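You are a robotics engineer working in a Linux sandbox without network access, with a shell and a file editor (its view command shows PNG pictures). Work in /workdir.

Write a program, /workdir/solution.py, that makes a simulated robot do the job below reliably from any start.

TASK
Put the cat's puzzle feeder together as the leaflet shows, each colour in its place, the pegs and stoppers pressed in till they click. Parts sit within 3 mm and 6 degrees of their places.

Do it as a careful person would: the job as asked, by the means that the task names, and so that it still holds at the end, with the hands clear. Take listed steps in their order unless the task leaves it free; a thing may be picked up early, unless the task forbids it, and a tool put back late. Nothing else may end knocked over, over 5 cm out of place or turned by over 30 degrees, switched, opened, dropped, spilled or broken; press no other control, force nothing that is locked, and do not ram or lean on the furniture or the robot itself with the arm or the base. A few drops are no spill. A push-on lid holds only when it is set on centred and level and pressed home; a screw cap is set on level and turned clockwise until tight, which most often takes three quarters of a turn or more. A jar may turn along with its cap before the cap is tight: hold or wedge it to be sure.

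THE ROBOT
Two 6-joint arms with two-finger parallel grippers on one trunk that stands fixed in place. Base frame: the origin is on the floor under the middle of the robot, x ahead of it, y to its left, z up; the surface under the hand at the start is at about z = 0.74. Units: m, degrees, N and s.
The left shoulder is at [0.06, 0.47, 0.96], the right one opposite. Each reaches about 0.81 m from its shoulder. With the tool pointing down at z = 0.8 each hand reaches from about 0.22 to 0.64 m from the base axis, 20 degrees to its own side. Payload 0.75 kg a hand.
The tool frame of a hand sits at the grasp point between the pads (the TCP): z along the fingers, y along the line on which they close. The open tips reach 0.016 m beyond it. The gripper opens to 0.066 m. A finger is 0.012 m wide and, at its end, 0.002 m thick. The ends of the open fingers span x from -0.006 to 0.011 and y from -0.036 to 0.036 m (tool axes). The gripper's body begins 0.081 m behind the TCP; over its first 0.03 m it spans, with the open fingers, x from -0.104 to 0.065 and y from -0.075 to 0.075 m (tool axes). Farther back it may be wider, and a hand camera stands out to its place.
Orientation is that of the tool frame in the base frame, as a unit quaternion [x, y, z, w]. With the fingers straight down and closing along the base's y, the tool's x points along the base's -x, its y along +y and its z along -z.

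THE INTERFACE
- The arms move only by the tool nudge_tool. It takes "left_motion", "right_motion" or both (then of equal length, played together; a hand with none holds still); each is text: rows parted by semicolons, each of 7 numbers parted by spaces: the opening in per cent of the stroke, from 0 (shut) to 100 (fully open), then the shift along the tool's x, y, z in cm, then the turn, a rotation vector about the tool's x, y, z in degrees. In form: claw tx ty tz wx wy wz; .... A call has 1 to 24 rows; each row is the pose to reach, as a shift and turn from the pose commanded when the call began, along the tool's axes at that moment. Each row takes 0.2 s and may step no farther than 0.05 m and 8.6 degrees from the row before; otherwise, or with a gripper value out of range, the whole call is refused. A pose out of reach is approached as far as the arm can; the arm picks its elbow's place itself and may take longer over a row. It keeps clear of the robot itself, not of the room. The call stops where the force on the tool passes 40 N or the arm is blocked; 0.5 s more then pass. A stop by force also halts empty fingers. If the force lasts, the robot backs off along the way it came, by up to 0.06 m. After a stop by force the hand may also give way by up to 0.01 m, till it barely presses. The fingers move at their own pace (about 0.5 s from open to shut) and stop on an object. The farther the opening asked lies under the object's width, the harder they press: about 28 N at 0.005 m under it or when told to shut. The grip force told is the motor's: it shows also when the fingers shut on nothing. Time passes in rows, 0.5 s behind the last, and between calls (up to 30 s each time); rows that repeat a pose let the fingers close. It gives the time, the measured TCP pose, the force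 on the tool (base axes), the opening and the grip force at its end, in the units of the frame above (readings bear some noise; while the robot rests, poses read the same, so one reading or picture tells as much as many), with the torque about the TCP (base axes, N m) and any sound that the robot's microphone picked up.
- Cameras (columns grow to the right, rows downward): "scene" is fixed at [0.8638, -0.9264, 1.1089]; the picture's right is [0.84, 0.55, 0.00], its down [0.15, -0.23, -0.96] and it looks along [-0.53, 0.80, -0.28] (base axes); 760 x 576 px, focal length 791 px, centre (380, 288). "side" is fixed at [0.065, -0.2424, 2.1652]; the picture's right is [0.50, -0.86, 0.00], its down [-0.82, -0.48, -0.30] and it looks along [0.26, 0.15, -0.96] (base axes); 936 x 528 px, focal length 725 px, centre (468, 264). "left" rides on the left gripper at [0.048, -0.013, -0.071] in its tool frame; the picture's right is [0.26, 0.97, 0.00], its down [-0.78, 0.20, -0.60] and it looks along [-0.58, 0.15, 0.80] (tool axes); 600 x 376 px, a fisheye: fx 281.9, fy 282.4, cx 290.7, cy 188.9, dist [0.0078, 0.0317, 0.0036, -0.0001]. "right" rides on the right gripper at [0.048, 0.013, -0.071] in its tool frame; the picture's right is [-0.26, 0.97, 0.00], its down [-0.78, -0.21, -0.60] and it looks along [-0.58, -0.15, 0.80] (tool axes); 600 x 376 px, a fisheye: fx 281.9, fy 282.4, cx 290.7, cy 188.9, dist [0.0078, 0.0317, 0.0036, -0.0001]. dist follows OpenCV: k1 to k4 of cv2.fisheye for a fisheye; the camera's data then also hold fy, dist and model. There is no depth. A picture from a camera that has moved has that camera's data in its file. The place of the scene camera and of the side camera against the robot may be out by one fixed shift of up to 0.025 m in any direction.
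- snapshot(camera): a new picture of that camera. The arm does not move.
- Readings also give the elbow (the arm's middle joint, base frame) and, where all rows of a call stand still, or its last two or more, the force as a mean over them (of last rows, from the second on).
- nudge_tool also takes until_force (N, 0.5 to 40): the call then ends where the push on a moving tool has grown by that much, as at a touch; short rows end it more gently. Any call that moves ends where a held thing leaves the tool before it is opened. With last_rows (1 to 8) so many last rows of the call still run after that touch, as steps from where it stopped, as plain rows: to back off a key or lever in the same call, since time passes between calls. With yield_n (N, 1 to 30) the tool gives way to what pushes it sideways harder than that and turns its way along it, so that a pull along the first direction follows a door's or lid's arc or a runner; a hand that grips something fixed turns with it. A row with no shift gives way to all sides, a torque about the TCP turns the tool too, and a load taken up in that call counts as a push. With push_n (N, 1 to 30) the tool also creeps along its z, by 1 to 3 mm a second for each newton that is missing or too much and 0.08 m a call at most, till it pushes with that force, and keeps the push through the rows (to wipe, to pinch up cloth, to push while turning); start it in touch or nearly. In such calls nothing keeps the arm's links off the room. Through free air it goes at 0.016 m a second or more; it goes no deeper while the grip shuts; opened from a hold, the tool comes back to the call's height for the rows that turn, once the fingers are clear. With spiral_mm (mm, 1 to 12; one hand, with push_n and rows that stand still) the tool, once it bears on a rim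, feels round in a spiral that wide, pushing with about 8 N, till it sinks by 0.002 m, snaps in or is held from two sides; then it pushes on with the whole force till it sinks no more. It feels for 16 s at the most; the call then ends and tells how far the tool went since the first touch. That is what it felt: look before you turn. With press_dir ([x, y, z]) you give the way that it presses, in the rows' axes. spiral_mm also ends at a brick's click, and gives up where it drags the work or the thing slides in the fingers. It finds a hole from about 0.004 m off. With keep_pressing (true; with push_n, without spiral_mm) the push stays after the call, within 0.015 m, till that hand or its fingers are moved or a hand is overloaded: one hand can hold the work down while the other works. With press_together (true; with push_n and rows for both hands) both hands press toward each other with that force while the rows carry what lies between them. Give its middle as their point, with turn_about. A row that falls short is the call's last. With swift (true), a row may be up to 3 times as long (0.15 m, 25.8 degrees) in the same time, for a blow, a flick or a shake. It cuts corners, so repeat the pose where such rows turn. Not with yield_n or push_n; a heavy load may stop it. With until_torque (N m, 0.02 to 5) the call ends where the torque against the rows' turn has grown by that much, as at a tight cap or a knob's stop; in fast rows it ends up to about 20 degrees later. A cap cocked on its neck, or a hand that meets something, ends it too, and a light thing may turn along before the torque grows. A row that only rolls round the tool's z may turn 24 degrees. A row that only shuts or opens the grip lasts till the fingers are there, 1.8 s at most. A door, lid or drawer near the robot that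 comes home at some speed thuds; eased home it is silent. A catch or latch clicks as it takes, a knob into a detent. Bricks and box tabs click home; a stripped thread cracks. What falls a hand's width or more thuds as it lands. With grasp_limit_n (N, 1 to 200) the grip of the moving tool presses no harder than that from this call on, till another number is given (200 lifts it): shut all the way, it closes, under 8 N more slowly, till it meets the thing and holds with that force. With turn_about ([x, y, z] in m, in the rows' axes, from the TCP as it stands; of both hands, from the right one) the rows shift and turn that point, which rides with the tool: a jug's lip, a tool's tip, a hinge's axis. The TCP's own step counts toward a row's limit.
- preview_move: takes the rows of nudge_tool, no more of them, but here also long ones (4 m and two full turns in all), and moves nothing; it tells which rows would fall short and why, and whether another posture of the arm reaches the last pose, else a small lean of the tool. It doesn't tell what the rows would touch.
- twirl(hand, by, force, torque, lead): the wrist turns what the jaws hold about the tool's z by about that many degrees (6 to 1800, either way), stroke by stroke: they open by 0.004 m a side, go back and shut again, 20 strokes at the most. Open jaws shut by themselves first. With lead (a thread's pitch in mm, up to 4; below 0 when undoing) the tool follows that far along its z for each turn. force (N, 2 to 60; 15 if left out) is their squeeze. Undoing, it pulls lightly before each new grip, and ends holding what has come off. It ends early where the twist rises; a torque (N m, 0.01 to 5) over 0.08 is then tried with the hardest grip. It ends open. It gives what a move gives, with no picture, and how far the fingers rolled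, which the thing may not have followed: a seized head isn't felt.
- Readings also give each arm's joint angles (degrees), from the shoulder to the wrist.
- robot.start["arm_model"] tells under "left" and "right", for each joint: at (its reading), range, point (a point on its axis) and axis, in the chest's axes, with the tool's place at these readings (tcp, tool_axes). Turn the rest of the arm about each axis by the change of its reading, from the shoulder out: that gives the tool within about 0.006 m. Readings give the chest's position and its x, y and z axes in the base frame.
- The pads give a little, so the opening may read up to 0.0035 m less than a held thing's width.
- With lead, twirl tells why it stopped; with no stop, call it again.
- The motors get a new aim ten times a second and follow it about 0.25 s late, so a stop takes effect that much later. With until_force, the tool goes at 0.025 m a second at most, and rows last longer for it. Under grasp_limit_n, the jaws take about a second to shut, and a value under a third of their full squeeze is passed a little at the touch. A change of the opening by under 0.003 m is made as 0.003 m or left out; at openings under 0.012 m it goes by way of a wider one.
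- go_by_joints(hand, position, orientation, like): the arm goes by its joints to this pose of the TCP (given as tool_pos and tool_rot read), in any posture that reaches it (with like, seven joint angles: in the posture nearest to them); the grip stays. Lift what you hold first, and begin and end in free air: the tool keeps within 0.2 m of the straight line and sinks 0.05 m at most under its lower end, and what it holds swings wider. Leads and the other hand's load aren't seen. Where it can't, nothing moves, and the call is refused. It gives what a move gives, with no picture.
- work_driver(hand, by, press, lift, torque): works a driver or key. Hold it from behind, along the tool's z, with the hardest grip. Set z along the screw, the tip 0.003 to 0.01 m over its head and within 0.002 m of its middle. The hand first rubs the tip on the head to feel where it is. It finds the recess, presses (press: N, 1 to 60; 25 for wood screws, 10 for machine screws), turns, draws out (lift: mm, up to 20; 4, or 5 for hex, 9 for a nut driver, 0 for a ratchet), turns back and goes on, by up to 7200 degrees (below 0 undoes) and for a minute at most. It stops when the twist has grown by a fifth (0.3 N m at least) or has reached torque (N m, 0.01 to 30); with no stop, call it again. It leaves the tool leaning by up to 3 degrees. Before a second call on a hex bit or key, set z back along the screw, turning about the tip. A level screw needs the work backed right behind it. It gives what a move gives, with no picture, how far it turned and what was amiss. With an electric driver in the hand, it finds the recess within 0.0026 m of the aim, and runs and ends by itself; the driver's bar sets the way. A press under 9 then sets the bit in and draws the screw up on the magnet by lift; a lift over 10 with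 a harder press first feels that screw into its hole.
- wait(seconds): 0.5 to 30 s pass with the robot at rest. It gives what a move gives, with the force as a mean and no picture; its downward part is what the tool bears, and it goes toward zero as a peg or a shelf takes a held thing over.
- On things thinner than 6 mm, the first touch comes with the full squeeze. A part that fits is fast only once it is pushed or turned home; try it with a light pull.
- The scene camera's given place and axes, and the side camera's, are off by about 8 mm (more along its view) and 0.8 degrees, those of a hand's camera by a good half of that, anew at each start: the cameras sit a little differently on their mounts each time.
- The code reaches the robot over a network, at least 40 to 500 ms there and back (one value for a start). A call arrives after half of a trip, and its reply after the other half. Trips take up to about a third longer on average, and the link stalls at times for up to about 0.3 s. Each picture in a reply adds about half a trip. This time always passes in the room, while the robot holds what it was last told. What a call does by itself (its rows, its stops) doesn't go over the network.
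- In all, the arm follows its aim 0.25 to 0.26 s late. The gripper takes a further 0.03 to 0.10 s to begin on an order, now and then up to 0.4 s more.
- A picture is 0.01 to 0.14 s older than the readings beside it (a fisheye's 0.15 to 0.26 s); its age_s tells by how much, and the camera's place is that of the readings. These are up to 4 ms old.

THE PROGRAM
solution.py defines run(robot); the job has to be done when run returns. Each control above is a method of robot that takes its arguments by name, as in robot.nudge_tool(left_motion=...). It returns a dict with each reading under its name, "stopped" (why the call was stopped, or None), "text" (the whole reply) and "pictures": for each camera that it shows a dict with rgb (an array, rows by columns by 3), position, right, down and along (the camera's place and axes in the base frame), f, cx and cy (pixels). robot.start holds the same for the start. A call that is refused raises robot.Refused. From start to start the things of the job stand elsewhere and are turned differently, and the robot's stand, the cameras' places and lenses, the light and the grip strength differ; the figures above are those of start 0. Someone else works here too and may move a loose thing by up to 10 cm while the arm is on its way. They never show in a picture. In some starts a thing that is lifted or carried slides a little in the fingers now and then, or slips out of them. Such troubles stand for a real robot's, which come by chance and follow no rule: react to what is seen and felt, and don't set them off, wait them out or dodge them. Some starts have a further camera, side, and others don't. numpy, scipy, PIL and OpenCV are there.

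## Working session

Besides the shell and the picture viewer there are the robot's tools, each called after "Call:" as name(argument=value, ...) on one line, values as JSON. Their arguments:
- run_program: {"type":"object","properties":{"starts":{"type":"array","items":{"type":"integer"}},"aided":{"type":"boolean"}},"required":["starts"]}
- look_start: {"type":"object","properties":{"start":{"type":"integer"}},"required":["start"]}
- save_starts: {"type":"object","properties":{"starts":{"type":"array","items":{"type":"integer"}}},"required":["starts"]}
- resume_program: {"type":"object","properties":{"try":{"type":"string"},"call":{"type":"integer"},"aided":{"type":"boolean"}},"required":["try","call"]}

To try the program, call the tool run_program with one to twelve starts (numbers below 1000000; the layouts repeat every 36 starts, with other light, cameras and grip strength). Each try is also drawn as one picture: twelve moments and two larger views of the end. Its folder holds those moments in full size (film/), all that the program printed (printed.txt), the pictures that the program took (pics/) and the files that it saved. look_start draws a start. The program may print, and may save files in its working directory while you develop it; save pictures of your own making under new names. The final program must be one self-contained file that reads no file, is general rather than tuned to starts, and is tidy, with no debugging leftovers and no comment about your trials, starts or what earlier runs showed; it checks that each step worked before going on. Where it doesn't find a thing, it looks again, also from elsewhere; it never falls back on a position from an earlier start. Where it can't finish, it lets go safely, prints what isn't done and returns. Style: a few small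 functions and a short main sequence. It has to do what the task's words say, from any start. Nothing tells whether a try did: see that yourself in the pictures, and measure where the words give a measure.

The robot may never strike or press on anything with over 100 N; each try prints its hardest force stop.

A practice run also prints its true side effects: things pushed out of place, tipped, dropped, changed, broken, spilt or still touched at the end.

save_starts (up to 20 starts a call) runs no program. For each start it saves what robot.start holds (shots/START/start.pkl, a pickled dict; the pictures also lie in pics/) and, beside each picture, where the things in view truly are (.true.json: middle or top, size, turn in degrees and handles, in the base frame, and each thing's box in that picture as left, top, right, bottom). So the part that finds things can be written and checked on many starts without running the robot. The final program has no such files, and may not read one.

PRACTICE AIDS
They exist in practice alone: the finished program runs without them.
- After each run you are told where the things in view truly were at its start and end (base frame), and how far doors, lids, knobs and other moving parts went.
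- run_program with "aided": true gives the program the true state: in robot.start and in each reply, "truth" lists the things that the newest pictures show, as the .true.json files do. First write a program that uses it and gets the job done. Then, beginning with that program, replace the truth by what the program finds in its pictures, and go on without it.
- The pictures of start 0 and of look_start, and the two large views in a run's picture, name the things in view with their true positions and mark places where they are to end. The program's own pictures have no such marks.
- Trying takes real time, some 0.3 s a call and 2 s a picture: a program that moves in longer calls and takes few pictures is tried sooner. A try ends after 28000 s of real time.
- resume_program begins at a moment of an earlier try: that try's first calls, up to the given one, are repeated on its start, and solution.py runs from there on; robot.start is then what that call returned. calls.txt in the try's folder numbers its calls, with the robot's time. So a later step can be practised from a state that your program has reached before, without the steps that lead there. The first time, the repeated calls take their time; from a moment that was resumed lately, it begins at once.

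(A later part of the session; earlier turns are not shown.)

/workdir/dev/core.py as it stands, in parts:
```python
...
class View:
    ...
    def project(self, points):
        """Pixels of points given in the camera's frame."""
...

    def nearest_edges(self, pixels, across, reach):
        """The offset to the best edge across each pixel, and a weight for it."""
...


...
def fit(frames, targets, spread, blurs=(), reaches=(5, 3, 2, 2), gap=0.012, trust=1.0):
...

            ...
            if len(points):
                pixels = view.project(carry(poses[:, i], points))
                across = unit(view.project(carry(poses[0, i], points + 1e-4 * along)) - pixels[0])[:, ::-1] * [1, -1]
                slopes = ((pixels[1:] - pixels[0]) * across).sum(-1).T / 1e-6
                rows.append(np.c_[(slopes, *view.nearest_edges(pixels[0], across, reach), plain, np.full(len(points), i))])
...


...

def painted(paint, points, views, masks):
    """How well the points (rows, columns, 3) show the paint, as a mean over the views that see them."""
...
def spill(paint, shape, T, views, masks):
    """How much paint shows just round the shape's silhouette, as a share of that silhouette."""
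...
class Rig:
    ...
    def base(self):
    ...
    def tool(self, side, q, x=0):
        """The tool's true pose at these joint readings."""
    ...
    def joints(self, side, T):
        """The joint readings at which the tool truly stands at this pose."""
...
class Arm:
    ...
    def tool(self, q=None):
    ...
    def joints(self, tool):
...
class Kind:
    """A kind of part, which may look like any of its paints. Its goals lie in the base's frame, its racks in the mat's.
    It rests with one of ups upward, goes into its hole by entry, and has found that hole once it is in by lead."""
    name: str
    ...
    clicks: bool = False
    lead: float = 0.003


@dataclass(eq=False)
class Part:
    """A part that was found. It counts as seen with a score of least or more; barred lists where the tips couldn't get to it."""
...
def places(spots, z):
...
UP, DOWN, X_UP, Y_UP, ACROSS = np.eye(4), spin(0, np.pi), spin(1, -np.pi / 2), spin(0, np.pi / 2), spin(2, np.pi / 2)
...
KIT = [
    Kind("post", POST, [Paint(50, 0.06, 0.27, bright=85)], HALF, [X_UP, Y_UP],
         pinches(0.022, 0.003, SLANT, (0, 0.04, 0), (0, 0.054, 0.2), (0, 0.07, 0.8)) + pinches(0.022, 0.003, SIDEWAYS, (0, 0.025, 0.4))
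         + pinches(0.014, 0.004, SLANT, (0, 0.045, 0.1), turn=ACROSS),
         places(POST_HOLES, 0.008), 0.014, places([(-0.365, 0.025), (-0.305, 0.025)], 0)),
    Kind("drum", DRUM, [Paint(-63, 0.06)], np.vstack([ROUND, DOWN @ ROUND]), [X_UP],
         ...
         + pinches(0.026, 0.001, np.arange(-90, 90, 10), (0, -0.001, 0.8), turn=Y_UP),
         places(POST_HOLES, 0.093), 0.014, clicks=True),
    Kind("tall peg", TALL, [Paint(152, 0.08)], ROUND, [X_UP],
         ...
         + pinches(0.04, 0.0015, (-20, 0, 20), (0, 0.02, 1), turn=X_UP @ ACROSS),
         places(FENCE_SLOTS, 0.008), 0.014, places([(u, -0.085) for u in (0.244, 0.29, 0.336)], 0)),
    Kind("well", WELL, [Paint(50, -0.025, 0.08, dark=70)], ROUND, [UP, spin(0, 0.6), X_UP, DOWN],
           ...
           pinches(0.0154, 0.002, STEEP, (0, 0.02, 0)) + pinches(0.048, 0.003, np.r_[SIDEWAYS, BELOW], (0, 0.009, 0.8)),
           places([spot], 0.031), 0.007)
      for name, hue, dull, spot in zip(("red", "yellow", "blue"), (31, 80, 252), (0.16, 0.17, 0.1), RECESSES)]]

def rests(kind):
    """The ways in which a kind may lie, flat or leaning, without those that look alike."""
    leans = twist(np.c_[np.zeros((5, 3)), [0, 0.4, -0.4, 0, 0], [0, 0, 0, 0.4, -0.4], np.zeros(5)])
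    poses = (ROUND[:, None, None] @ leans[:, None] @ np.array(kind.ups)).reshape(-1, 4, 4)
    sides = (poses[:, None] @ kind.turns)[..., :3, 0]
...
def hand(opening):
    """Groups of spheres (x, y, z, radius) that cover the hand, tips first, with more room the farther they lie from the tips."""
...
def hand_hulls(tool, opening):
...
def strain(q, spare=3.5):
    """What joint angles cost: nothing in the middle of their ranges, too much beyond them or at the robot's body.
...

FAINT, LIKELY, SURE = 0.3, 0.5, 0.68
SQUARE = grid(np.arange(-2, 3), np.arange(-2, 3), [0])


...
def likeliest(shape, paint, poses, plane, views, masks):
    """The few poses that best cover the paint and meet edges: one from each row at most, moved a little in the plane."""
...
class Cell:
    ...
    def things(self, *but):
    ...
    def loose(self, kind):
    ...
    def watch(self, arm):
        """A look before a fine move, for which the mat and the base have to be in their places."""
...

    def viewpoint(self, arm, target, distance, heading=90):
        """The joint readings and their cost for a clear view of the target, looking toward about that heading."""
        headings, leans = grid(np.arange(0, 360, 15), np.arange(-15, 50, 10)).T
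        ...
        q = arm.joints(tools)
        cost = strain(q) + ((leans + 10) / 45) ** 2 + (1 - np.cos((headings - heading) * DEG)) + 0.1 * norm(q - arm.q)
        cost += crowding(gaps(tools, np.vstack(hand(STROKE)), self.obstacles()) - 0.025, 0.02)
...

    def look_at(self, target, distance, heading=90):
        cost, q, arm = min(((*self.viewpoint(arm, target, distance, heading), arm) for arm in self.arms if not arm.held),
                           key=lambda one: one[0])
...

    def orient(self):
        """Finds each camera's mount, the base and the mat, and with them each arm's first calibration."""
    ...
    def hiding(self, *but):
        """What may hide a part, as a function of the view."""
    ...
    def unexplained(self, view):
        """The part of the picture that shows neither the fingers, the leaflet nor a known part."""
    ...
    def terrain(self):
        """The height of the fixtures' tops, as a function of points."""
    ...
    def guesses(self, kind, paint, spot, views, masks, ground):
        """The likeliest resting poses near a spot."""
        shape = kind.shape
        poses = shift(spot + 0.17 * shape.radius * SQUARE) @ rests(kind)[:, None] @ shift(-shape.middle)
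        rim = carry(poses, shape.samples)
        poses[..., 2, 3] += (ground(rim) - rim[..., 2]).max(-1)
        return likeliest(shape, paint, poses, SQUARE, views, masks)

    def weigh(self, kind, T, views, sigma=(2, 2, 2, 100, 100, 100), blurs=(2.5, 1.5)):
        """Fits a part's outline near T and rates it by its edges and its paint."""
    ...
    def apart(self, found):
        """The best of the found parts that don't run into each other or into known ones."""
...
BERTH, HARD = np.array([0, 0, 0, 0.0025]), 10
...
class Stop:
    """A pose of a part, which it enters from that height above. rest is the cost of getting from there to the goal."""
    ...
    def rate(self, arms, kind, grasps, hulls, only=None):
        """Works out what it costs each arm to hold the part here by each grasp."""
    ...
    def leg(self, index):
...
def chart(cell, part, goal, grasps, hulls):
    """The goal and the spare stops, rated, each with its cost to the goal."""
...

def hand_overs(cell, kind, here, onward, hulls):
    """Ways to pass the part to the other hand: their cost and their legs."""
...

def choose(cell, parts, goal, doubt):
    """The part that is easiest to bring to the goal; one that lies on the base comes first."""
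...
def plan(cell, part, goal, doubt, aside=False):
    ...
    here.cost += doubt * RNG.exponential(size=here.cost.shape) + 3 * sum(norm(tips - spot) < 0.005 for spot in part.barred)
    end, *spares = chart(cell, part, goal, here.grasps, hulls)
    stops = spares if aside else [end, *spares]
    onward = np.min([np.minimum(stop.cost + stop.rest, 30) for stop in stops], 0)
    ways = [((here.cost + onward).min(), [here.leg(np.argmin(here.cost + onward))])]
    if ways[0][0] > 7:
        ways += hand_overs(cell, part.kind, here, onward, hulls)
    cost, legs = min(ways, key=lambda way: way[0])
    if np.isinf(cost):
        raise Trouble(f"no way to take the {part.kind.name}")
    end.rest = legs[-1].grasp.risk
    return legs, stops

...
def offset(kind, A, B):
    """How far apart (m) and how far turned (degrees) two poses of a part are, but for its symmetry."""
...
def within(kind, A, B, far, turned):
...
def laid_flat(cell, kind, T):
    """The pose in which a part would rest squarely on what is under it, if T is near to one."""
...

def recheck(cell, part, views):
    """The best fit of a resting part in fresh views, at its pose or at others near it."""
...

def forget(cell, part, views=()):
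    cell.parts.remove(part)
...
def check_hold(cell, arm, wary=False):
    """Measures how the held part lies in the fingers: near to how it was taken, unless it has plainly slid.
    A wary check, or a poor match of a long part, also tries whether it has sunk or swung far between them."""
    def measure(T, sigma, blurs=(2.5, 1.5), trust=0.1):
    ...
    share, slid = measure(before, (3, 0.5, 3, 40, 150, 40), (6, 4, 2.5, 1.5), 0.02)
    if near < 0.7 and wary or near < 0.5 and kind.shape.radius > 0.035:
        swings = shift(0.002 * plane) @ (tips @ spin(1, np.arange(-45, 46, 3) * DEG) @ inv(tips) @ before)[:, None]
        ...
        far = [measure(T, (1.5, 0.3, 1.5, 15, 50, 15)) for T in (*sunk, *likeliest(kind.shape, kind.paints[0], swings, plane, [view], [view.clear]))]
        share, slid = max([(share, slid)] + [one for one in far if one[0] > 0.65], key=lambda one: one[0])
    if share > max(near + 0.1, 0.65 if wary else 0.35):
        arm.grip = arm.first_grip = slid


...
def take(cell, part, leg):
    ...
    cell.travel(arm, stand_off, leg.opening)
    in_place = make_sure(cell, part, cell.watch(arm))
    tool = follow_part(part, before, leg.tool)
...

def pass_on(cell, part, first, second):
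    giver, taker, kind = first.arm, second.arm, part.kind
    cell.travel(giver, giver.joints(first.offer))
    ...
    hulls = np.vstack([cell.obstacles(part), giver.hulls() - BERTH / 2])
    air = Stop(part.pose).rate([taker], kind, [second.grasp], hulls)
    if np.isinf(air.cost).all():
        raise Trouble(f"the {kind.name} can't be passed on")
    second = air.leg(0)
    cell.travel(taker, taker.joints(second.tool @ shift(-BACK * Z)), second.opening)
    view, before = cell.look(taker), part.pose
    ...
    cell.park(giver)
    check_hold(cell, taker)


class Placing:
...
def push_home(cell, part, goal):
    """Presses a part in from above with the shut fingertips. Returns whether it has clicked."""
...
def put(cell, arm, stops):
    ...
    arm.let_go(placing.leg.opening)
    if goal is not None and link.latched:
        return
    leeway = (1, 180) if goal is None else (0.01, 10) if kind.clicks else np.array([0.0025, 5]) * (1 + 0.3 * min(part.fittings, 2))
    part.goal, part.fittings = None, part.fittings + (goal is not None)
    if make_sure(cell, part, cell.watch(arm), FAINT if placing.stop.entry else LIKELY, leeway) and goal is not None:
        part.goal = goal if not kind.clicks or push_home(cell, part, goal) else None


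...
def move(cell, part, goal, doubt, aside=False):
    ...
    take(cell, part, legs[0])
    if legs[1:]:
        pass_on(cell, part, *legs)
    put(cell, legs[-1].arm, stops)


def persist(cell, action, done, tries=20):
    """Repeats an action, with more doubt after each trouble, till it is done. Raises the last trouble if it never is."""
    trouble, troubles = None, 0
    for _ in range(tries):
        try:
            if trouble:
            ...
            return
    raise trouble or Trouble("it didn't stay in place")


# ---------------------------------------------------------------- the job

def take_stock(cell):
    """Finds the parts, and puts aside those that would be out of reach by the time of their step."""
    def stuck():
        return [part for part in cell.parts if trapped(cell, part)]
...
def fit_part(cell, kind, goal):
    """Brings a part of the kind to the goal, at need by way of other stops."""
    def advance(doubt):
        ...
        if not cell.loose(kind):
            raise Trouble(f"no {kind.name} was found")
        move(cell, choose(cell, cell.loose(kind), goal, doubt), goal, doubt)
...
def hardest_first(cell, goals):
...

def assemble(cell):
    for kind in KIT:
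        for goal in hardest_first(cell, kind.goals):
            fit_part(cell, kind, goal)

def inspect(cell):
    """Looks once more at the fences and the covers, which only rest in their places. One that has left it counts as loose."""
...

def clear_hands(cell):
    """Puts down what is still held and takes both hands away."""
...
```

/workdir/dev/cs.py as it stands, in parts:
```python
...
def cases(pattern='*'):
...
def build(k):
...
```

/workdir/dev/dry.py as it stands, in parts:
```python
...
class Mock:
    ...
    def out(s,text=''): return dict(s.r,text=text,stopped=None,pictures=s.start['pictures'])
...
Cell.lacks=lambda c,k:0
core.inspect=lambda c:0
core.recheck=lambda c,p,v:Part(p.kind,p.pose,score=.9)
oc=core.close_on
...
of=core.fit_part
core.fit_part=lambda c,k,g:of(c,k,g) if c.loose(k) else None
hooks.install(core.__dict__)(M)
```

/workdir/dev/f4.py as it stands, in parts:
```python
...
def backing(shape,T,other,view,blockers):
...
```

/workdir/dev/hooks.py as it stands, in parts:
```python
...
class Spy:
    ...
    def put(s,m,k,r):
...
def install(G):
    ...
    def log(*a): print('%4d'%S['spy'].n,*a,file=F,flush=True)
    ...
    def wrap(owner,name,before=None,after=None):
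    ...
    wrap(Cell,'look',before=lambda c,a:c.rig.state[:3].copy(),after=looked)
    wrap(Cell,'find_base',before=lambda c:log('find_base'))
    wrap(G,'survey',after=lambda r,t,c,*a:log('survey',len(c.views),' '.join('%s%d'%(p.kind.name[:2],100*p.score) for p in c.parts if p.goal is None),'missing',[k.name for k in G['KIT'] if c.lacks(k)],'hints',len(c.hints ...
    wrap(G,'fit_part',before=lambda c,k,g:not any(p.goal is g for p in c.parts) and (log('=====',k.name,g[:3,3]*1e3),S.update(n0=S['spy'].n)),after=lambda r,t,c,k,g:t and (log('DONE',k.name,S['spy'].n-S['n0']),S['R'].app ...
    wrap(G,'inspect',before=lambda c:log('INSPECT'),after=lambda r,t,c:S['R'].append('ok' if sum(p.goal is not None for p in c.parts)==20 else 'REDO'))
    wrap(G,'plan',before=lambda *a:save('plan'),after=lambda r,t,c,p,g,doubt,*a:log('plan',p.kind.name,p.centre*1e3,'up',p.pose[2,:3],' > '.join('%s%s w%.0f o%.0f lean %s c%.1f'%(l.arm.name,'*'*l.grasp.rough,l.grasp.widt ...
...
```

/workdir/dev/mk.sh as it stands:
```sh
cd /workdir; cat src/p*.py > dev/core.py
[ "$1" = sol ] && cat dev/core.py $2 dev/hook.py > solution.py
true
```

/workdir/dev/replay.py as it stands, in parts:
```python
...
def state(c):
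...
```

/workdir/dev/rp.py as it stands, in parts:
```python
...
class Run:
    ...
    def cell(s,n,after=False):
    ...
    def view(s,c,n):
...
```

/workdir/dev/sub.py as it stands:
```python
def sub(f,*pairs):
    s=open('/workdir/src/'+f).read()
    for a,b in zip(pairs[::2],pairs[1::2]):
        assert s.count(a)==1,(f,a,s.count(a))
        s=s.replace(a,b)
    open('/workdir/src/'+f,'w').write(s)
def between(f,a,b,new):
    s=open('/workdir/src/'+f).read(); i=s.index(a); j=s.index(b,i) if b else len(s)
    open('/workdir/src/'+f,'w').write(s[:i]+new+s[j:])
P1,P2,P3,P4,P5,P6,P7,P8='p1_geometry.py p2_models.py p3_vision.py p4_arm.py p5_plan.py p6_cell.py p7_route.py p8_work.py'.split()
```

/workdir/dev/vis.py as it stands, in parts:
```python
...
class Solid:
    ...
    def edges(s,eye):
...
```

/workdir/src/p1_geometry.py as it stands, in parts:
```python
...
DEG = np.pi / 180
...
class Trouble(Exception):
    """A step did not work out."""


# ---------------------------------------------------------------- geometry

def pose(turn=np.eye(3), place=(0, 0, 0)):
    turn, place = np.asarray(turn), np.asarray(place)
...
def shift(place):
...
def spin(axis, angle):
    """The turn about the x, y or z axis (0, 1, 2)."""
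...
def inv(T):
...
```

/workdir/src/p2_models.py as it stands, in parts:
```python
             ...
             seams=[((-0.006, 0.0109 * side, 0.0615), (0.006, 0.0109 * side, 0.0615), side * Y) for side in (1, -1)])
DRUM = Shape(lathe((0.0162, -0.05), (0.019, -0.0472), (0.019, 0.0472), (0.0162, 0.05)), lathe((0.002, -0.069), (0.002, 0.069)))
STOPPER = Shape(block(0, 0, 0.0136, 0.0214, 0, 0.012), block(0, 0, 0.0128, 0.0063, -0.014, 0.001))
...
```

View /workdir/pics/a.png

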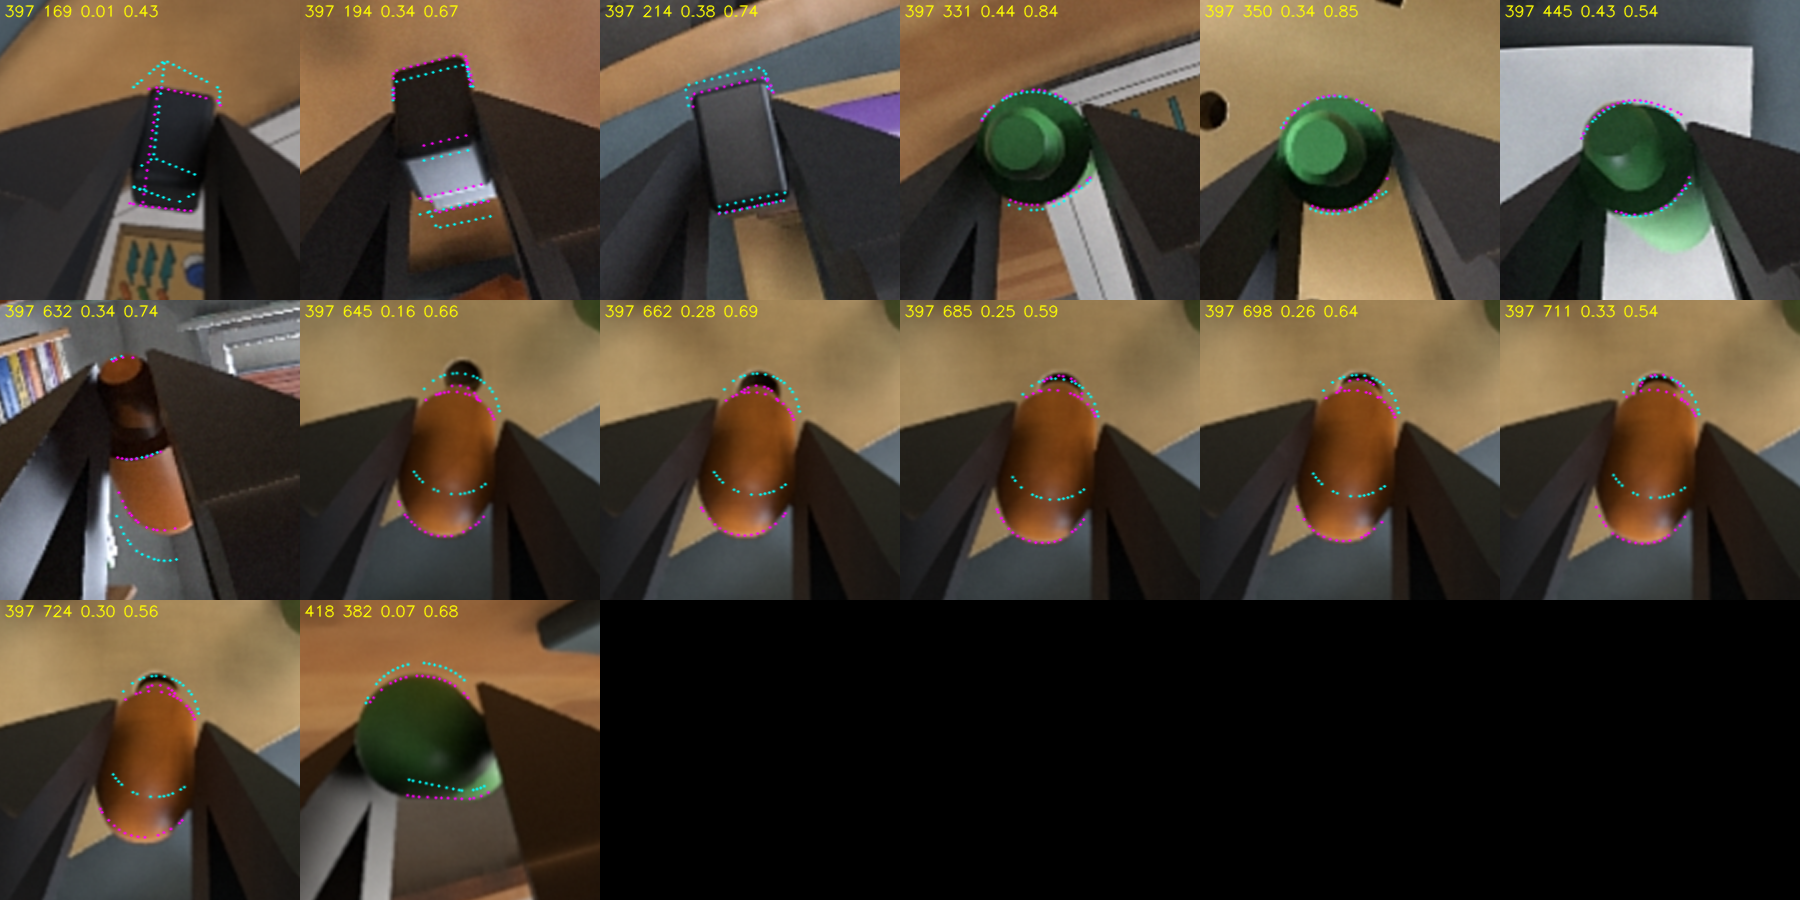

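```bash
cd /workdir/dev; export OMP_NUM_THREADS=1 OPENBLAS_NUM_THREADS=1; cat > e.py <<'EOF'
from sub import *
sub(P1,'''    """A step did not work out."""
''','''    """A step did not work out."""


class Missing(Trouble):
    """A part wasn't found anywhere."""
''')
sub(P3,'''    def nearest_edges(self, pixels, across, reach):''','''    def across(self, T, points, along):
        """The directions in the picture that cross an outline's edges."""
        return unit(self.project(carry(T, points + 1e-4 * along)) - self.project(carry(T, points)))[:, ::-1] * [1, -1]

    def nearest_edges(self, pixels, across, reach):''',
'''                pixels = view.project(carry(poses[:, i], points))
                across = unit(view.project(carry(poses[0, i], points + 1e-4 * along)) - pixels[0])[:, ::-1] * [1, -1]
''','''                pixels, across = view.project(carry(poses[:, i], points)), view.across(poses[0, i], points, along)
''',
'''def painted(paint, points, views, masks):''','''def backing(shape, T, other, view, blockers):
    """How well the view backs those edges of the shape at T that it wouldn't have at the other pose."""
    T, other = inv(view.pose) @ T, inv(view.pose) @ other
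    points, along, _ = view.outline(shape, T, 0.004, blockers)
    pixels, rivals = view.project(carry(T, points)), view.project(carry(other, shape.outline(inv(other)[:3, 3], 0.004)[0]))
    own = KDTree(rivals).query(pixels)[0] > 4
    return ((view.nearest_edges(pixels, view.across(T, points, along), 3)[1] > 0.08) - 0.4) @ own if own.any() else 0


def fork_elsewhere(T, known, views, blockers):
    """Whether a post at T has its fork at the other end: by the views or, where they can't tell, by its known pose."""
    twin = T @ END_FOR_END
    vote = sum(backing(POST, T, twin, view, blockers(view)) - backing(POST, twin, T, view, blockers(view)) for view in views)
    return vote + 4.5 * T[:3, 2] @ known[:3, 2] < 0


def painted(paint, points, views, masks):''')
sub(P2,'''DRUM = Shape(''','''END_FOR_END = shift(2 * POST.middle) @ spin(0, np.pi)
DRUM = Shape(''')
sub(P5,'''    It rests with one of ups upward, goes into its hole by entry, and has found that hole once it is in by lead."""''',
'''    It rests with one of ups upward, or one of falls after a drop. It goes into its hole by entry, and has found it once in by lead."""''',
'''    lead: float = 0.003
''','''    lead: float = 0.003
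    falls: list = field(default_factory=list)
''',
'''places([(-0.365, 0.025), (-0.305, 0.025)], 0)),''','''places([(-0.365, 0.025), (-0.305, 0.025)], 0), falls=[UP, DOWN]),''',
'''0.014, clicks=True),''','''0.014, clicks=True, falls=[UP]),''',
'''for u in (0.244, 0.29, 0.336)], 0)),''','''for u in (0.244, 0.29, 0.336)], 0), falls=[UP, DOWN, Y_UP]),''',
'''places([spot], 0.031), 0.007)''','''places([spot], 0.031), 0.007, falls=[DOWN])''',
'''def rests(kind):
    """The ways in which a kind may lie, flat or leaning, without those that look alike."""''','''def rests(kind, ups):
    """The ways in which a kind may lie with one of ups upward, flat or leaning, without those that look alike."""''',
'np.array(kind.ups)).reshape','np.array(ups)).reshape')
sub(P6,'''    def viewpoint(self, arm, target, distance, heading=90):
        """The joint readings and their cost for a clear view of the target, looking toward about that heading."""''',
'''    def viewpoint(self, arm, target, distance, heading, lean):
        """The joint readings and their cost for a clear view of the target, with about that heading and lean of the hand."""''',
'((leans + 10) / 45) ** 2','((leans - lean) / 45) ** 2',
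'''    def look_at(self, target, distance, heading=90):
        cost, q, arm = min(((*self.viewpoint(arm, target, distance, heading), arm)''','''    def look_at(self, target, distance, heading, lean=OVERHEAD):
        cost, q, arm = min(((*self.viewpoint(arm, target, distance, heading, lean), arm)''',
'''    def orient(self):''','''    def look_twice(self, target, distance, lean):
        return [view for view in (self.look_at(target, distance, heading, lean) for heading in (45, 135)) if view]

    def orient(self):''',
'''FAINT, LIKELY, SURE = 0.3, 0.5, 0.68
''','''FAINT, LIKELY, SURE = 0.3, 0.5, 0.68
OVERHEAD, SLANTWISE = -10, 30
''',
'''        shape = kind.shape
        poses = shift(spot + 0.17 * shape.radius * SQUARE) @ rests(kind)[:, None] @ shift(-shape.middle)
        rim = carry(poses, shape.samples)
        poses[..., 2, 3] += (ground(rim) - rim[..., 2]).max(-1)
        return likeliest(shape, paint, poses, SQUARE, views, masks)
''','''        shape, dropped = kind.shape, any(norm((blank - spot)[:2]) < 0.1 for blank in self.blanks)
        for ups in (kind.ups, kind.falls) if dropped and kind.falls else (kind.ups,):
            poses = shift(spot + 0.17 * shape.radius * SQUARE) @ rests(kind, ups)[:, None] @ shift(-shape.middle)
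            rim = carry(poses, shape.samples)
            poses[..., 2, 3] += (ground(rim) - rim[..., 2]).max(-1)
            yield from likeliest(shape, paint, poses, SQUARE, views, masks)
''')
between(P7,'def hand_overs(','def choose(','''def onward(stops):
    """What it costs each arm, by each grasp, to get the part to its goal by way of one of the stops."""
    return np.min([np.minimum(stop.cost + stop.rest, 30) for stop in stops], 0)


def take_over(cell, kind, T, giver, stops, hulls, planned=None):
    """The other hand's best way to take a part that is held out at T: its cost and its leg."""
    air = Stop(T).rate(cell.arms, kind, stops[0].grasps, hulls, cell.other(giver))
    total = air.cost + onward(stops) + [np.inf if grasp.rough else 5 * (planned not in (None, grasp)) for grasp in air.grasps]
    return total.min(), air.leg(total.argmin()) if np.isfinite(total).any() else None


def hand_overs(cell, kind, here, stops, hulls):
    """Ways to pass the part to the other hand: their cost and their legs."""
    firm = np.where([grasp.rough for grasp in here.grasps], np.inf, here.cost)
    count = np.isfinite(firm).sum()
    for index in np.argsort(firm, axis=None)[:count:1 + count // 40]:
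        first = here.leg(index)
        for lean, roll in product((45, 70), range(-135, 180, 45)):
            offer = cell.rig.robot @ aim((0.42, 0, MAT_HEIGHT + 0.16), -75 * first.arm.side, lean, roll)
            cost = firm.flat[index] + strain(first.arm.joints(offer)) + 3
            if np.isfinite(cost):
                both = np.vstack([hulls, hand_hulls(offer, first.grasp.width) - BERTH])
                rest, second = take_over(cell, kind, offer @ inv(first.grasp.pose), first.arm, stops, both)
                yield cost + rest, [replace(first, offer=offer), second]


''')
sub(P7,'''    end, *spares = chart(cell, part, goal, here.grasps, hulls)
    stops = spares if aside else [end, *spares]
    onward = np.min([np.minimum(stop.cost + stop.rest, 30) for stop in stops], 0)
    ways = [((here.cost + onward).min(), [here.leg(np.argmin(here.cost + onward))])]
    if ways[0][0] > 7:
        ways += hand_overs(cell, part.kind, here, onward, hulls)
''','''    stops = chart(cell, part, goal, here.grasps, hulls)[1 if aside else 0:]
    total = here.cost + onward(stops)
    ways = [(total.min(), [here.leg(total.argmin())])]
    if total.min() > 7:
        ways += hand_overs(cell, part.kind, here, stops, hulls)
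''','''    end.rest = legs[-1].grasp.risk
''','')
between(P8,'def recheck(','def forget(','''def in_hole(cell, part):
    return any(within(part.kind, cell.rig.base @ goal, part.pose, 0.015, 25) for goal in part.kind.goals)


def recheck(cell, part, views):
    """The best fit of a resting part in fresh views: at its pose, at others near it, or cocked on the rim of its hole."""
    kind = part.kind
    cell.parts.remove(part)
    best = cell.weigh(kind, part.pose, views, (2, 2, 1, 50, 50, 70), (3.5, 2.5, 1.5))
    if best.score < 0.75:
        masks = [cell.unexplained(view) for view in views]
        others = [cell.weigh(kind, T, views) for paint in kind.paints for T in cell.guesses(kind, paint, part.centre, views, masks, cell.terrain())]
        if in_hole(cell, part):
            others.append(cell.weigh(kind, shift(kind.entry / 2 * Z) @ part.pose, views, (1.5, 1.5, 4, 120, 120, 20), (5, 3.5, 2.5, 1.5)))
        best = max([best] + cell.apart(others),
                   key=lambda one: (one.score + 0.08 * (one is best)) / (1 + spill(kind.paints[0], kind.shape, one.pose, views, masks)))
    if kind.shape is POST and fork_elsewhere(best.pose, part.pose, views, cell.hiding()):
        best = cell.weigh(kind, best.pose @ END_FOR_END, views, (1, 1, 1, 20, 20, 20), ())
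    flat = laid_flat(cell, kind, best.pose)
    if flat is not None:
        flat = cell.weigh(kind, flat, views, (1, 1, 0.08, 1.5, 1.5, 30), ())
        best = flat if flat.score > best.score - 0.08 else best
    cell.parts.append(part)
    return best


def make_sure(cell, part, views=(), least=LIKELY, leeway=(0.008, 20)):
    """Rechecks a part in these views and, if it shows faintly or elsewhere there, from two more sides.
    Returns whether it lies as expected. One that doesn't show is forgotten."""
    def expected(find):
        return within(part.kind, part.pose, find.pose, *leeway)

    finds = [recheck(cell, part, views)] if views else []
    if not (finds and finds[0].score > LIKELY and expected(finds[0])):
        views = cell.look_twice(part.centre, 0.17, SLANTWISE if in_hole(cell, part) else OVERHEAD)
        finds += [recheck(cell, part, views)] if views else []
    best = max(finds, key=lambda one: one.score + 0.15 * (expected(one) and one.score > least), default=part)
    if best.score < min(least, part.least):
        forget(cell, part, views)
        raise Trouble(f"the {part.kind.name} isn't where it was")
    in_place, part.pose, part.score = expected(best), best.pose, SURE
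    return in_place


def seated(cell, part, views):
    """Whether the views show a part down in its hole. The leeway grows a little once it has been fitted anew."""
    leeway = (0.01, 10) if part.kind.clicks else np.array([0.0025, 5]) * (1 + 0.3 * min(part.fittings - 1, 2))
    return make_sure(cell, part, views, FAINT, leeway)


''')
sub(P8,'''    A wary check, or a poor match of a long part, also tries whether it has sunk or swung far between them."""''',
'''    A wary check, or a poor match, also tries whether it has sunk or swung far between them."""''',
'''    if near < 0.7 and wary or near < 0.5 and kind.shape.radius > 0.035:''','''    plain = np.clip(near + 0.3, 0.55, 0.65)
    if near < (0.7 if wary else 0.5):''',
'if one[0] > 0.65]','if one[0] > plain]',
'''    if share > max(near + 0.1, 0.65 if wary else 0.35):
        arm.grip = arm.first_grip = slid
''','''    if share > max(near + 0.1, plain if wary else 0.35):
        arm.grip = arm.first_grip = slid
    if kind.shape is POST and fork_elsewhere(tool @ arm.grip, before, [bare], lambda _: fingers):
        arm.grip = arm.first_grip = arm.grip @ END_FOR_END
        raise Trouble("the post is the other way round")
''',
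'make_sure(cell, part, cell.watch(arm))','make_sure(cell, part, [cell.watch(arm)])',
'''def pass_on(cell, part, first, second):
''','''def pass_on(cell, part, first, second, stops):
    """Hands the part over. Returns the taker's leg, which differs from the planned one if the part has slid too far for that."""
''',
'''    air = Stop(part.pose).rate([taker], kind, [second.grasp], hulls)
    if np.isinf(air.cost).all():
        raise Trouble(f"the {kind.name} can't be passed on")
    second = air.leg(0)
''','''    second = take_over(cell, kind, part.pose, giver, stops, hulls, second.grasp)[1]
    if not second:
        raise Trouble(f"the {kind.name} can't be passed on")
''',
'''    check_hold(cell, taker)
''','''    check_hold(cell, taker)
    return second
''',
'''    if goal is not None and link.latched:
        return
    leeway = (1, 180) if goal is None else (0.01, 10) if kind.clicks else np.array([0.0025, 5]) * (1 + 0.3 * min(part.fittings, 2))
    part.goal, part.fittings = None, part.fittings + (goal is not None)
    if make_sure(cell, part, cell.watch(arm), FAINT if placing.stop.entry else LIKELY, leeway) and goal is not None:
        part.goal = goal if not kind.clicks or push_home(cell, part, goal) else None
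''','''    if goal is None:
        make_sure(cell, part, [cell.watch(arm)], FAINT if placing.stop.entry else LIKELY, (1, 180))
    elif not link.latched:
        part.goal, part.fittings = None, part.fittings + 1
        if seated(cell, part, [cell.watch(arm)]) and (not kind.clicks or push_home(cell, part, goal)):
            part.goal = goal
''',
'''    if legs[1:]:
        pass_on(cell, part, *legs)
    put(cell, legs[-1].arm, stops)
''','''    leg = pass_on(cell, part, *legs, stops) if legs[1:] else legs[0]
    if not aside:
        stops[0].rest = leg.grasp.risk
    put(cell, leg.arm, stops)
''',
'''def persist(cell, action, done, tries=20):''','''def persist(cell, action, done, patience=20):''',
'''    for _ in range(tries):
''','''    while patience > 0:
''',
'''            return
    raise trouble or''','''            return
        patience -= 4 if isinstance(trouble, Missing) else 1
    raise trouble or''',
'raise Trouble(f"no {kind.name} was found")','raise Missing(f"no {kind.name} was found")')
between(P8,'def assemble(','def clear_hands(','''def inspect(cell, kinds):
    """Looks slantwise at the fitted parts of these kinds. Returns whether all are seated; one that isn't counts as loose."""
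    def advance(_):
        views = cell.look_twice(np.mean([part.centre for part in parts], 0), 0.19, SLANTWISE)
        if cell.stray:
            raise Trouble("the base or the mat has moved")
        while unchecked:
            part = unchecked.pop()
            cell.things()
            goal, part.goal = part.goal, None
            part.goal = goal if seated(cell, part, views) else None

    parts = [part for part in cell.parts if part.kind in kinds and part.goal is not None]
    unchecked = list(parts)
    persist(cell, advance, lambda: not unchecked, 6)
    return all(part.goal is not None for part in parts)


def do_step(cell, kinds):
    """Fits the parts of one step of the leaflet, and again those that then prove not to be seated."""
    for last in (False, False, False, True):
        for kind in kinds:
            for goal in hardest_first(cell, kind.goals):
                fit_part(cell, kind, goal)
        if kinds[0].clicks or last or inspect(cell, kinds):
            return


''')
sub(P8,'''        assemble(cell)
        inspect(cell)
        assemble(cell)
''','''        for kinds in STEPS + SECOND_LOOKS:
            do_step(cell, kinds)
''','''# ---------------------------------------------------------------- the job
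''','''# ---------------------------------------------------------------- the job

STEPS, SECOND_LOOKS = [[kind] for kind in KIT[:7]] + [KIT[7:]], [KIT[5:6]]

''')
s=open('hooks.py').read()
s=s.replace("""wrap(G,'inspect',before=lambda c:log('INSPECT'),after=lambda r,t,c:S['R'].append('ok' if sum(p.goal is not None for p in c.parts)==20 else 'REDO'))""","""wrap(G,'inspect',before=lambda c,k:log('INSPECT',k[0].name),after=lambda r,t,c,k:S['R'].append('ok' if r else 'REDO'))""")
s=s.replace("""    wrap(Cell,'find_base'""","""    wrap(Cell,'look_at',after=lambda v,t,c,target,d,h,lean=0:v and lean>0 and log('   slant',v.arm.name,'%.0f deg heading %.0f'%(np.degrees(np.arccos((v.pose[:3,3]-target)[2]/np.linalg.norm(v.pose[:3,3]-target))),np.degrees(np.arctan2(*(target-v.pose[:3,3])[1::-1])))))
    wrap(Cell,'find_base'""")
open('hooks.py','w').write(s)
s=open('dry.py').read().replace("core.inspect=lambda c:0\n","core.fork_elsewhere=lambda *a:False\n").replace("core.fit_part=lambda c,k,g:of(c,k,g) if c.loose(k) else None","core.fit_part=lambda c,k,g:of(c,k,g) if c.loose(k) else None")
open('dry.py','w').write(s)
EOF
python e.py && sh mk.sh && python dry.py 006_start37; grep -h "slant\|INSPECT" /tmp/dry/006_start37/trace.txt; cat /tmp/replay.log
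```

```text
po po ok dr ok st st ta ta ta sh sh sh fe fe fe ok we we we ok re ye bl ok ok | calls 807 troubles 0 real 69 cpu 69 MB 206
  56 INSPECT post
  59    slant right 58 deg heading 73
  61    slant right 30 deg heading 129
  87 INSPECT drum
  90    slant right 28 deg heading 57
  92    slant right 30 deg heading 129
 573 INSPECT fence
 575    slant left 19 deg heading 53
 577    slant left 19 deg heading 94
 698 INSPECT well
 700    slant right 9 deg heading 49
 702    slant right 40 deg heading -168
 795 INSPECT red cover
 798    slant right 9 deg heading 50
 800    slant right 40 deg heading -168
 800 INSPECT fence
 803    slant left 30 deg heading 19
 805    slant left 19 deg heading 94
Stopped: no drum was found. Not done: drum, stopper, tall peg, short peg, fence, well, red cover, yellow cover, blue cover
023_start411 done 1552 1553 62 cpu 120
023_start397 end 1487 1488 140 cpu 216
023_start431 done 730 731 123 cpu 83
Stopped: the post won't go in. Not done: post, drum, stopper, tall peg, short peg, fence, well, red cover, yellow cover, blue cover
022_start395 end 1439 1440 162 cpu 89
022_start363 done 872 873 144 cpu 111
```

```bash
cd /workdir/dev; export OMP_NUM_THREADS=1 OPENBLAS_NUM_THREADS=1; cat > e.py <<'EOF'
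from sub import *
sub(P6,'''OVERHEAD, SLANTWISE = -10, 30
''','',
'''    def viewpoint(self, arm, target, distance, heading, lean):
        """The joint readings and their cost for a clear view of the target, with about that heading and lean of the hand."""''',
'''    def viewpoint(self, arm, target, distance, heading, slantwise):
        """The joint readings and their cost for a clear view of the target, from above or slantwise, toward about that heading."""''',
'''        cost = strain(q) + ((leans - lean) / 45) ** 2 + (1 - np.cos((headings - heading) * DEG)) + 0.1 * norm(q - arm.q)
''','''        slant = (leans - 30) / 22 if slantwise else (leans + 10) / 45
        cost = strain(q) + slant ** 2 + (1 - np.cos((headings - heading) * DEG)) + 0.1 * norm(q - arm.q)
''',
'heading, lean=OVERHEAD):','heading, slantwise=False):','distance, heading, lean), arm)','distance, heading, slantwise), arm)',
'''    def look_twice(self, target, distance, lean):
        return [view for view in (self.look_at(target, distance, heading, lean) for heading in (45, 135)) if view]
''','''    def look_twice(self, target, distance, slantwise):
        """Two views from above, or two slantwise ones from both ends of the base."""
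        headings = self.rig.state[2] / DEG + np.array([0, 180]) if slantwise else (45, 135)
        return [view for view in (self.look_at(target, distance, heading, slantwise) for heading in headings) if view]
''')
sub(P8,'SLANTWISE if in_hole(cell, part) else OVERHEAD','in_hole(cell, part)','0.19, SLANTWISE)','0.19, True)')
EOF
python e.py; sh mk.sh; cat > f6.py <<'EOF'
from rp import *
for name in sorted(glob.glob('/workdir/runs/02[23]_*')):
    R=Run(name.split('/')[-1]); c=R.cell(10**6); out=[]
    c.parts=[Part(k,c.rig.base@g,g) for k in KIT for g in k.goals]
    for a in c.arms: a.held=None
    for ks in ([0],[5],[7,8,9]):
        t=np.mean([p.centre for p in c.parts if KIT.index(p.kind) in ks],0); o=''
        for h in c.rig.state[2]/DEG+np.array([0,180]):
            cost,q,a=min(((*c.viewpoint(a,t,.19,h,True),a) for a in c.arms),key=lambda x:x[0]); d=t-(a.tool(q)@a.mount)[:3,3]
            o+=' %s%2.0f/%4.0f'%(a.name[0],np.degrees(np.arccos(-d[2]/norm(d))),(np.degrees(np.arctan2(d[1],d[0]))-h+180)%360-180)
        out.append(o)
    print(name[-3:],'yaw %4.0f'%(c.rig.state[2]/DEG),' |'.join(out))
EOF
python f6.py
```

```text
Traceback (most recent call last):
  File "/workdir/dev/f6.py", line 9, in <module>
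    cost,q,a=min(((*c.viewpoint(a,t,.19,h,True),a) for a in c.arms),key=lambda x:x[0]); d=t-(a.tool(q)@a.mount)[:3,3]
             ~~~^^^^^^^^^^^^^^^^^^^^^^^^^^^^^^^^^^^^^^^^^^^^^^^^^^^^^^^^^^^^^^^^^^^^^^
  File "/workdir/dev/f6.py", line 9, in <genexpr>
    cost,q,a=min(((*c.viewpoint(a,t,.19,h,True),a) for a in c.arms),key=lambda x:x[0]); d=t-(a.tool(q)@a.mount)[:3,3]
                    ~~~~~~~~~~~^^^^^^^^^^^^^^^^
  File "/workdir/dev/core.py", line 1035, in viewpoint
    cost = strain(q) + slant ** 2 + (1 - np.cos((headings - heading) * DEG)) + 0.1 * norm(q - arm.q)
                                                                                              ^^^^^
  File "/workdir/dev/core.py", line 623, in q
    turn = Rotation.from_quat(self.link.readings[self.name + "_tool_rot"]).as_matrix()
                              ~~~~~~~~~~~~~~~~~~^^^^^^^^^^^^^^^^^^^^^^^^^
KeyError: 'right_tool_rot'
```

```bash
cd /workdir/dev; export OMP_NUM_THREADS=1 OPENBLAS_NUM_THREADS=1; sed -i 's/c=R.cell(10\*\*6)/c=R.cell(len(R.L)-1)/' f6.py; python f6.py
```

```text
360 yaw   -0  l40/   3 r40/ -18 | r30/  56 r40/ -18 | l40/  33 r40/ -48
362 yaw   -0  l40/   4 r30/  -4 | r30/  41 r40/ -18 | l40/  34 r40/ -48
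363 yaw   -0  l30/   5 l10/  13 | r30/  56 r40/ -33 | l40/  34 l40/ -56
368 yaw   -0  l30/  20 l50/ -87 | l40/  49 r40/ -18 | l40/  34 l40/ -56
374 yaw   -0  l40/   3 l50/ -87 | r30/  56 r40/ -18 | l40/  33 l40/ -87
375 yaw  163  r30/  -3 r60/  89 | l40/-130 l40/  35 | r40/  13 r40/-152
376 yaw    0  l40/   3 r40/ -18 | r30/  56 r40/ -18 | l40/  33 r40/ -48
382 yaw  170  r30/ -10 r30/   5 | r30/ -25 l50/  13 | r40/  21 r40/-144
390 yaw    0  l40/  18 l50/ -87 | r30/  56 r40/ -18 | l40/  33 r40/ -48
395 yaw  -91  r60/ -92 r60/  73 | l30/  80 l40/ -11 | l40/  79 l30/ -25
397 yaw  171  r30/ -10 r60/  82 | r40/  -9 l40/  -2 | r40/  21 r40/-144
398 yaw    0  l40/   3 r30/  -4 | r30/  41 r40/ -18 | r40/  42 r40/ -63
401 yaw -154  r30/  -0 r30/  -0 | l40/ 143 l40/ -22 | r40/   1 r30/  30
410 yaw   -0  l40/   3 r30/ -19 | r30/  41 r40/ -18 | l40/  33 r40/ -63
411 yaw  161  r30/  -0 r60/  77 | l40/-127 l40/  38 | r40/  16 r40/-149
412 yaw    0  l40/   3 r40/ -19 | r30/  40 r40/ -34 | l40/  33 r40/ -49
416 yaw -169  r30/  -0 r30/  -0 | r30/  30 l40/  -7 | r40/  16 r30/ -30
418 yaw  170  r30/ -10 r30/   5 | r40/   6 l40/  13 | r40/  21 r40/-144
424 yaw  -94  r60/ -88 r60/  77 | l30/  84 l40/ -22 | l50/  97 l40/ -37
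431 yaw  -91  r60/ -92 r60/  73 | l30/  65 l40/ -11 | l40/  79 l40/ -41
```

```bash
cd /workdir/dev; export OMP_NUM_THREADS=1 OPENBLAS_NUM_THREADS=1; cat > f7.py <<'EOF'
from cs import *
n=0
for k in cases(sys.argv[1]):
    kind=KIT[k['kind']]
    if k['what']=='recheck' and (k['kind']==0 or k['by'] in ('put','inspect')):
        c,views=build(k); p=c.parts[k['part']]; T=p.pose; b=recheck(c,p,views); n+=1
        d,o,old=(np.array(offset(kind,A,B))*[1e3,1] for A,B in ((k['pose'],b.pose),(T,b.pose),(T,k['pose'])))
        if d[0]>2 or d[1]>5: print(k['run'][-3:],k['n'],kind.name,k['by'],len(views),'old %.2f'%k['score'],old.round(1),'new %.2f'%b.score,o.round(1),flush=True)
    elif k['what']=='hold' and k['kind']==0:
        c,(v,)=build(k); a=c.arms[k['arm']]; a.grip,a.first_grip=k['before'],k['first']; c.watch=lambda a:v; n+=1
        try: check_hold(c,a,k['wary'])
        except Trouble as t: print(k['run'][-3:],k['n'],'HOLD',t,flush=True)
print(n)
EOF
python f7.py '022*' > /tmp/o1 & python f7.py '023*' > /tmp/o2; wait; cat /tmp/o1 /tmp/o2; cat /tmp/replay.log | tail -4
```

```text
395 251 HOLD the post is the other way round
395 256 HOLD the post is the other way round
395 286 post put 1 old 0.42 [17.6 63.3] new 0.51 [10.5  5.4]
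395 291 post put 2 old 0.18 [2.6 6.1] new 0.24 [2.  6.8]
395 307 post take 1 old 0.42 [ 20.8 169.4] new 0.31 [3.9 4.9]
395 313 post take 2 old 0.23 [14.5 85.9] new 0.28 [16.5  8.1]
395 319 post take 1 old 0.60 [2.  1.2] new 0.64 [1.8 2.5]
395 408 HOLD the post is the other way round
395 411 HOLD the post is the other way round
395 414 HOLD the post is the other way round
395 521 post put 1 old 0.49 [ 22.9 101.9] new 0.38 [ 22.9 135.9]
395 527 post put 2 old 0.33 [26.9 90.8] new 0.35 [28.3 90.9]
395 627 post put 1 old 0.68 [33.8 91.5] new 0.76 [33.4 90. ]
395 1257 HOLD the post is the other way round
395 1269 HOLD the post is the other way round
395 1271 HOLD the post is the other way round
395 1291 post put 1 old 0.40 [ 13.4 104.4] new 0.39 [ 14.4 131.1]
395 1296 post put 2 old 0.23 [ 23.4 118.7] new 0.31 [ 19.8 106.3]
395 1303 post take 2 old 0.28 [24.6 30.3] new 0.15 [4.  6.9]
395 1336 post hunt 2 old 0.10 [ 8.4 16.8] new 0.11 [24.6 63.5]
195
397 180 stopper put 1 old 0.61 [ 6.  31.3] new 0.62 [  4.3 147.7]
397 845 fence put 1 old 0.27 [ 29.9 115.3] new 0.34 [ 7.  17.1]
411 102 post put 1 old 0.59 [ 11.3 163. ] new 0.72 [11.5 15.7]
411 105 post take 1 old 0.58 [5.4 3.3] new 0.59 [  5.3 179. ]
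411 115 HOLD the post is the other way round
411 124 post put 1 old 0.78 [1.9 2.8] new 0.85 [  2.2 179. ]
411 127 post take 1 old 0.44 [5.9 2.7] new 0.47 [  6.  178.8]
411 132 post take 2 old 0.75 [2.1 2.7] new 0.75 [  2.2 178.8]
411 141 HOLD the post is the other way round
411 144 HOLD the post is the other way round
411 147 HOLD the post is the other way round
411 154 HOLD the post is the other way round
411 165 post put 1 old 0.56 [0.7 0.2] new 0.62 [  1.7 178.6]
411 228 drum put 2 old 0.78 [26.4 15.9] new 0.72 [23.9 20.8]
411 460 drum put 1 old 0.01 [4.3 3.6] new 0.05 [11.3  3.6]
418 78 post take 1 old 0.69 [0.8 0.7] new 0.70 [2.5 1.7]
418 874 fence inspect 2 old 0.62 [2.6 6.8] new 0.81 [ 6.3 12.9]
424 148 post take 1 old 0.66 [2.4 2.9] new 0.53 [  6.  178.6]
424 167 post put 1 old 0.82 [  1.1 179.1] new 0.80 [1.8 6.9]
424 171 post take 1 old 0.29 [1.6 5. ] new 0.40 [  1.4 179. ]
424 176 post take 2 old 0.52 [1.3 5. ] new 0.46 [  1.3 179. ]
424 185 HOLD the post is the other way round
424 188 HOLD the post is the other way round
424 191 HOLD the post is the other way round
424 198 HOLD the post is the other way round
424 209 post put 1 old 0.59 [0.2 1.1] new 0.64 [  2.6 179.8]
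424 212 post take 1 old 0.65 [2.  4.8] new 0.71 [1.6 4.7]
424 231 post put 1 old 0.85 [  1.5 179.5] new 0.79 [1.7 5.7]
424 235 post take 1 old 0.36 [3.  5.5] new 0.35 [  2.2 179.4]
424 240 post take 2 old 0.67 [1.6 5.1] new 0.66 [  1.6 179.4]
424 249 HOLD the post is the other way round
424 252 HOLD the post is the other way round
424 255 HOLD the post is the other way round
424 262 HOLD the post is the other way round
424 273 post put 1 old 0.57 [1.3 1.5] new 0.58 [  2.3 178.9]
182
Stopped: the post won't go in. Not done: post, drum, stopper, tall peg, short peg, fence, well, red cover, yellow cover, blue cover
022_start395 end 1439 1440 162 cpu 89
022_start363 done 872 873 144 cpu 111
023_start412 done 747 748 126 cpu 89
```

```bash
cd /workdir/dev; export OMP_NUM_THREADS=1 OPENBLAS_NUM_THREADS=1; cat > f8.py <<'EOF'
from cs import *
for k in cases('*424'):
    if k['n']==148 and k['what']=='recheck':
        c,views=build(k); p=c.parts[k['part']]; old=core.fork_elsewhere
        def fe(T,known,views,bl):
            tw=T@END_FOR_END; print(offset(p.kind,T,known),T[:3,3]*1e3,known[:3,3]*1e3,[(backing(POST,T,tw,v,bl(v)),backing(POST,tw,T,v,bl(v))) for v in views]); return old(T,known,views,bl)
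        core.fork_elsewhere=fe
        for i in range(5): b=recheck(c,p,views); print('  ',b.score,offset(p.kind,b.pose,p.pose))
EOF
python f8.py
```

```text
(np.float64(0.005020725518563986), np.float64(4.738250122553653)) [-304.5   20.9   -0.3] [-304.2   24.4    0.3] [(np.float64(-3.1999999999999997), np.float64(3.6))]
   0.5357744558378287 (np.float64(0.005987993605276506), np.float64(178.46488445613258))
(np.float64(0.00502115682337131), np.float64(4.744334308607422)) [-304.5   20.9   -0.3] [-304.2   24.4    0.3] [(np.float64(-3.1999999999999997), np.float64(3.6))]
   0.5484503514002868 (np.float64(0.005983297278468255), np.float64(178.60489712650588))
(np.float64(0.004922943254554075), np.float64(4.006875959901013)) [-304.    18.4   -1. ] [-304.2   24.4    0.3] [(np.float64(-1.2000000000000002), np.float64(3.6))]
   0.521716979415827 (np.float64(0.007762300327274474), np.float64(178.53547808918955))
(np.float64(0.0019615877707228634), np.float64(2.7456481100460657)) [-304.6   22.4   -1.5] [-304.2   24.4    0.3] [(np.float64(3.6), np.float64(-1.4))]
   0.6167356341109875 (np.float64(0.0007860984775272032), np.float64(2.202353947527729))
(np.float64(0.0046461246304859705), np.float64(4.6413143083893775)) [-304.6   21.3   -0.3] [-304.2   24.4    0.3] [(np.float64(-3.1999999999999997), np.float64(3.6))]
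   0.53273197487782 (np.float64(0.005723229180212311), np.float64(178.43748575966012))
```

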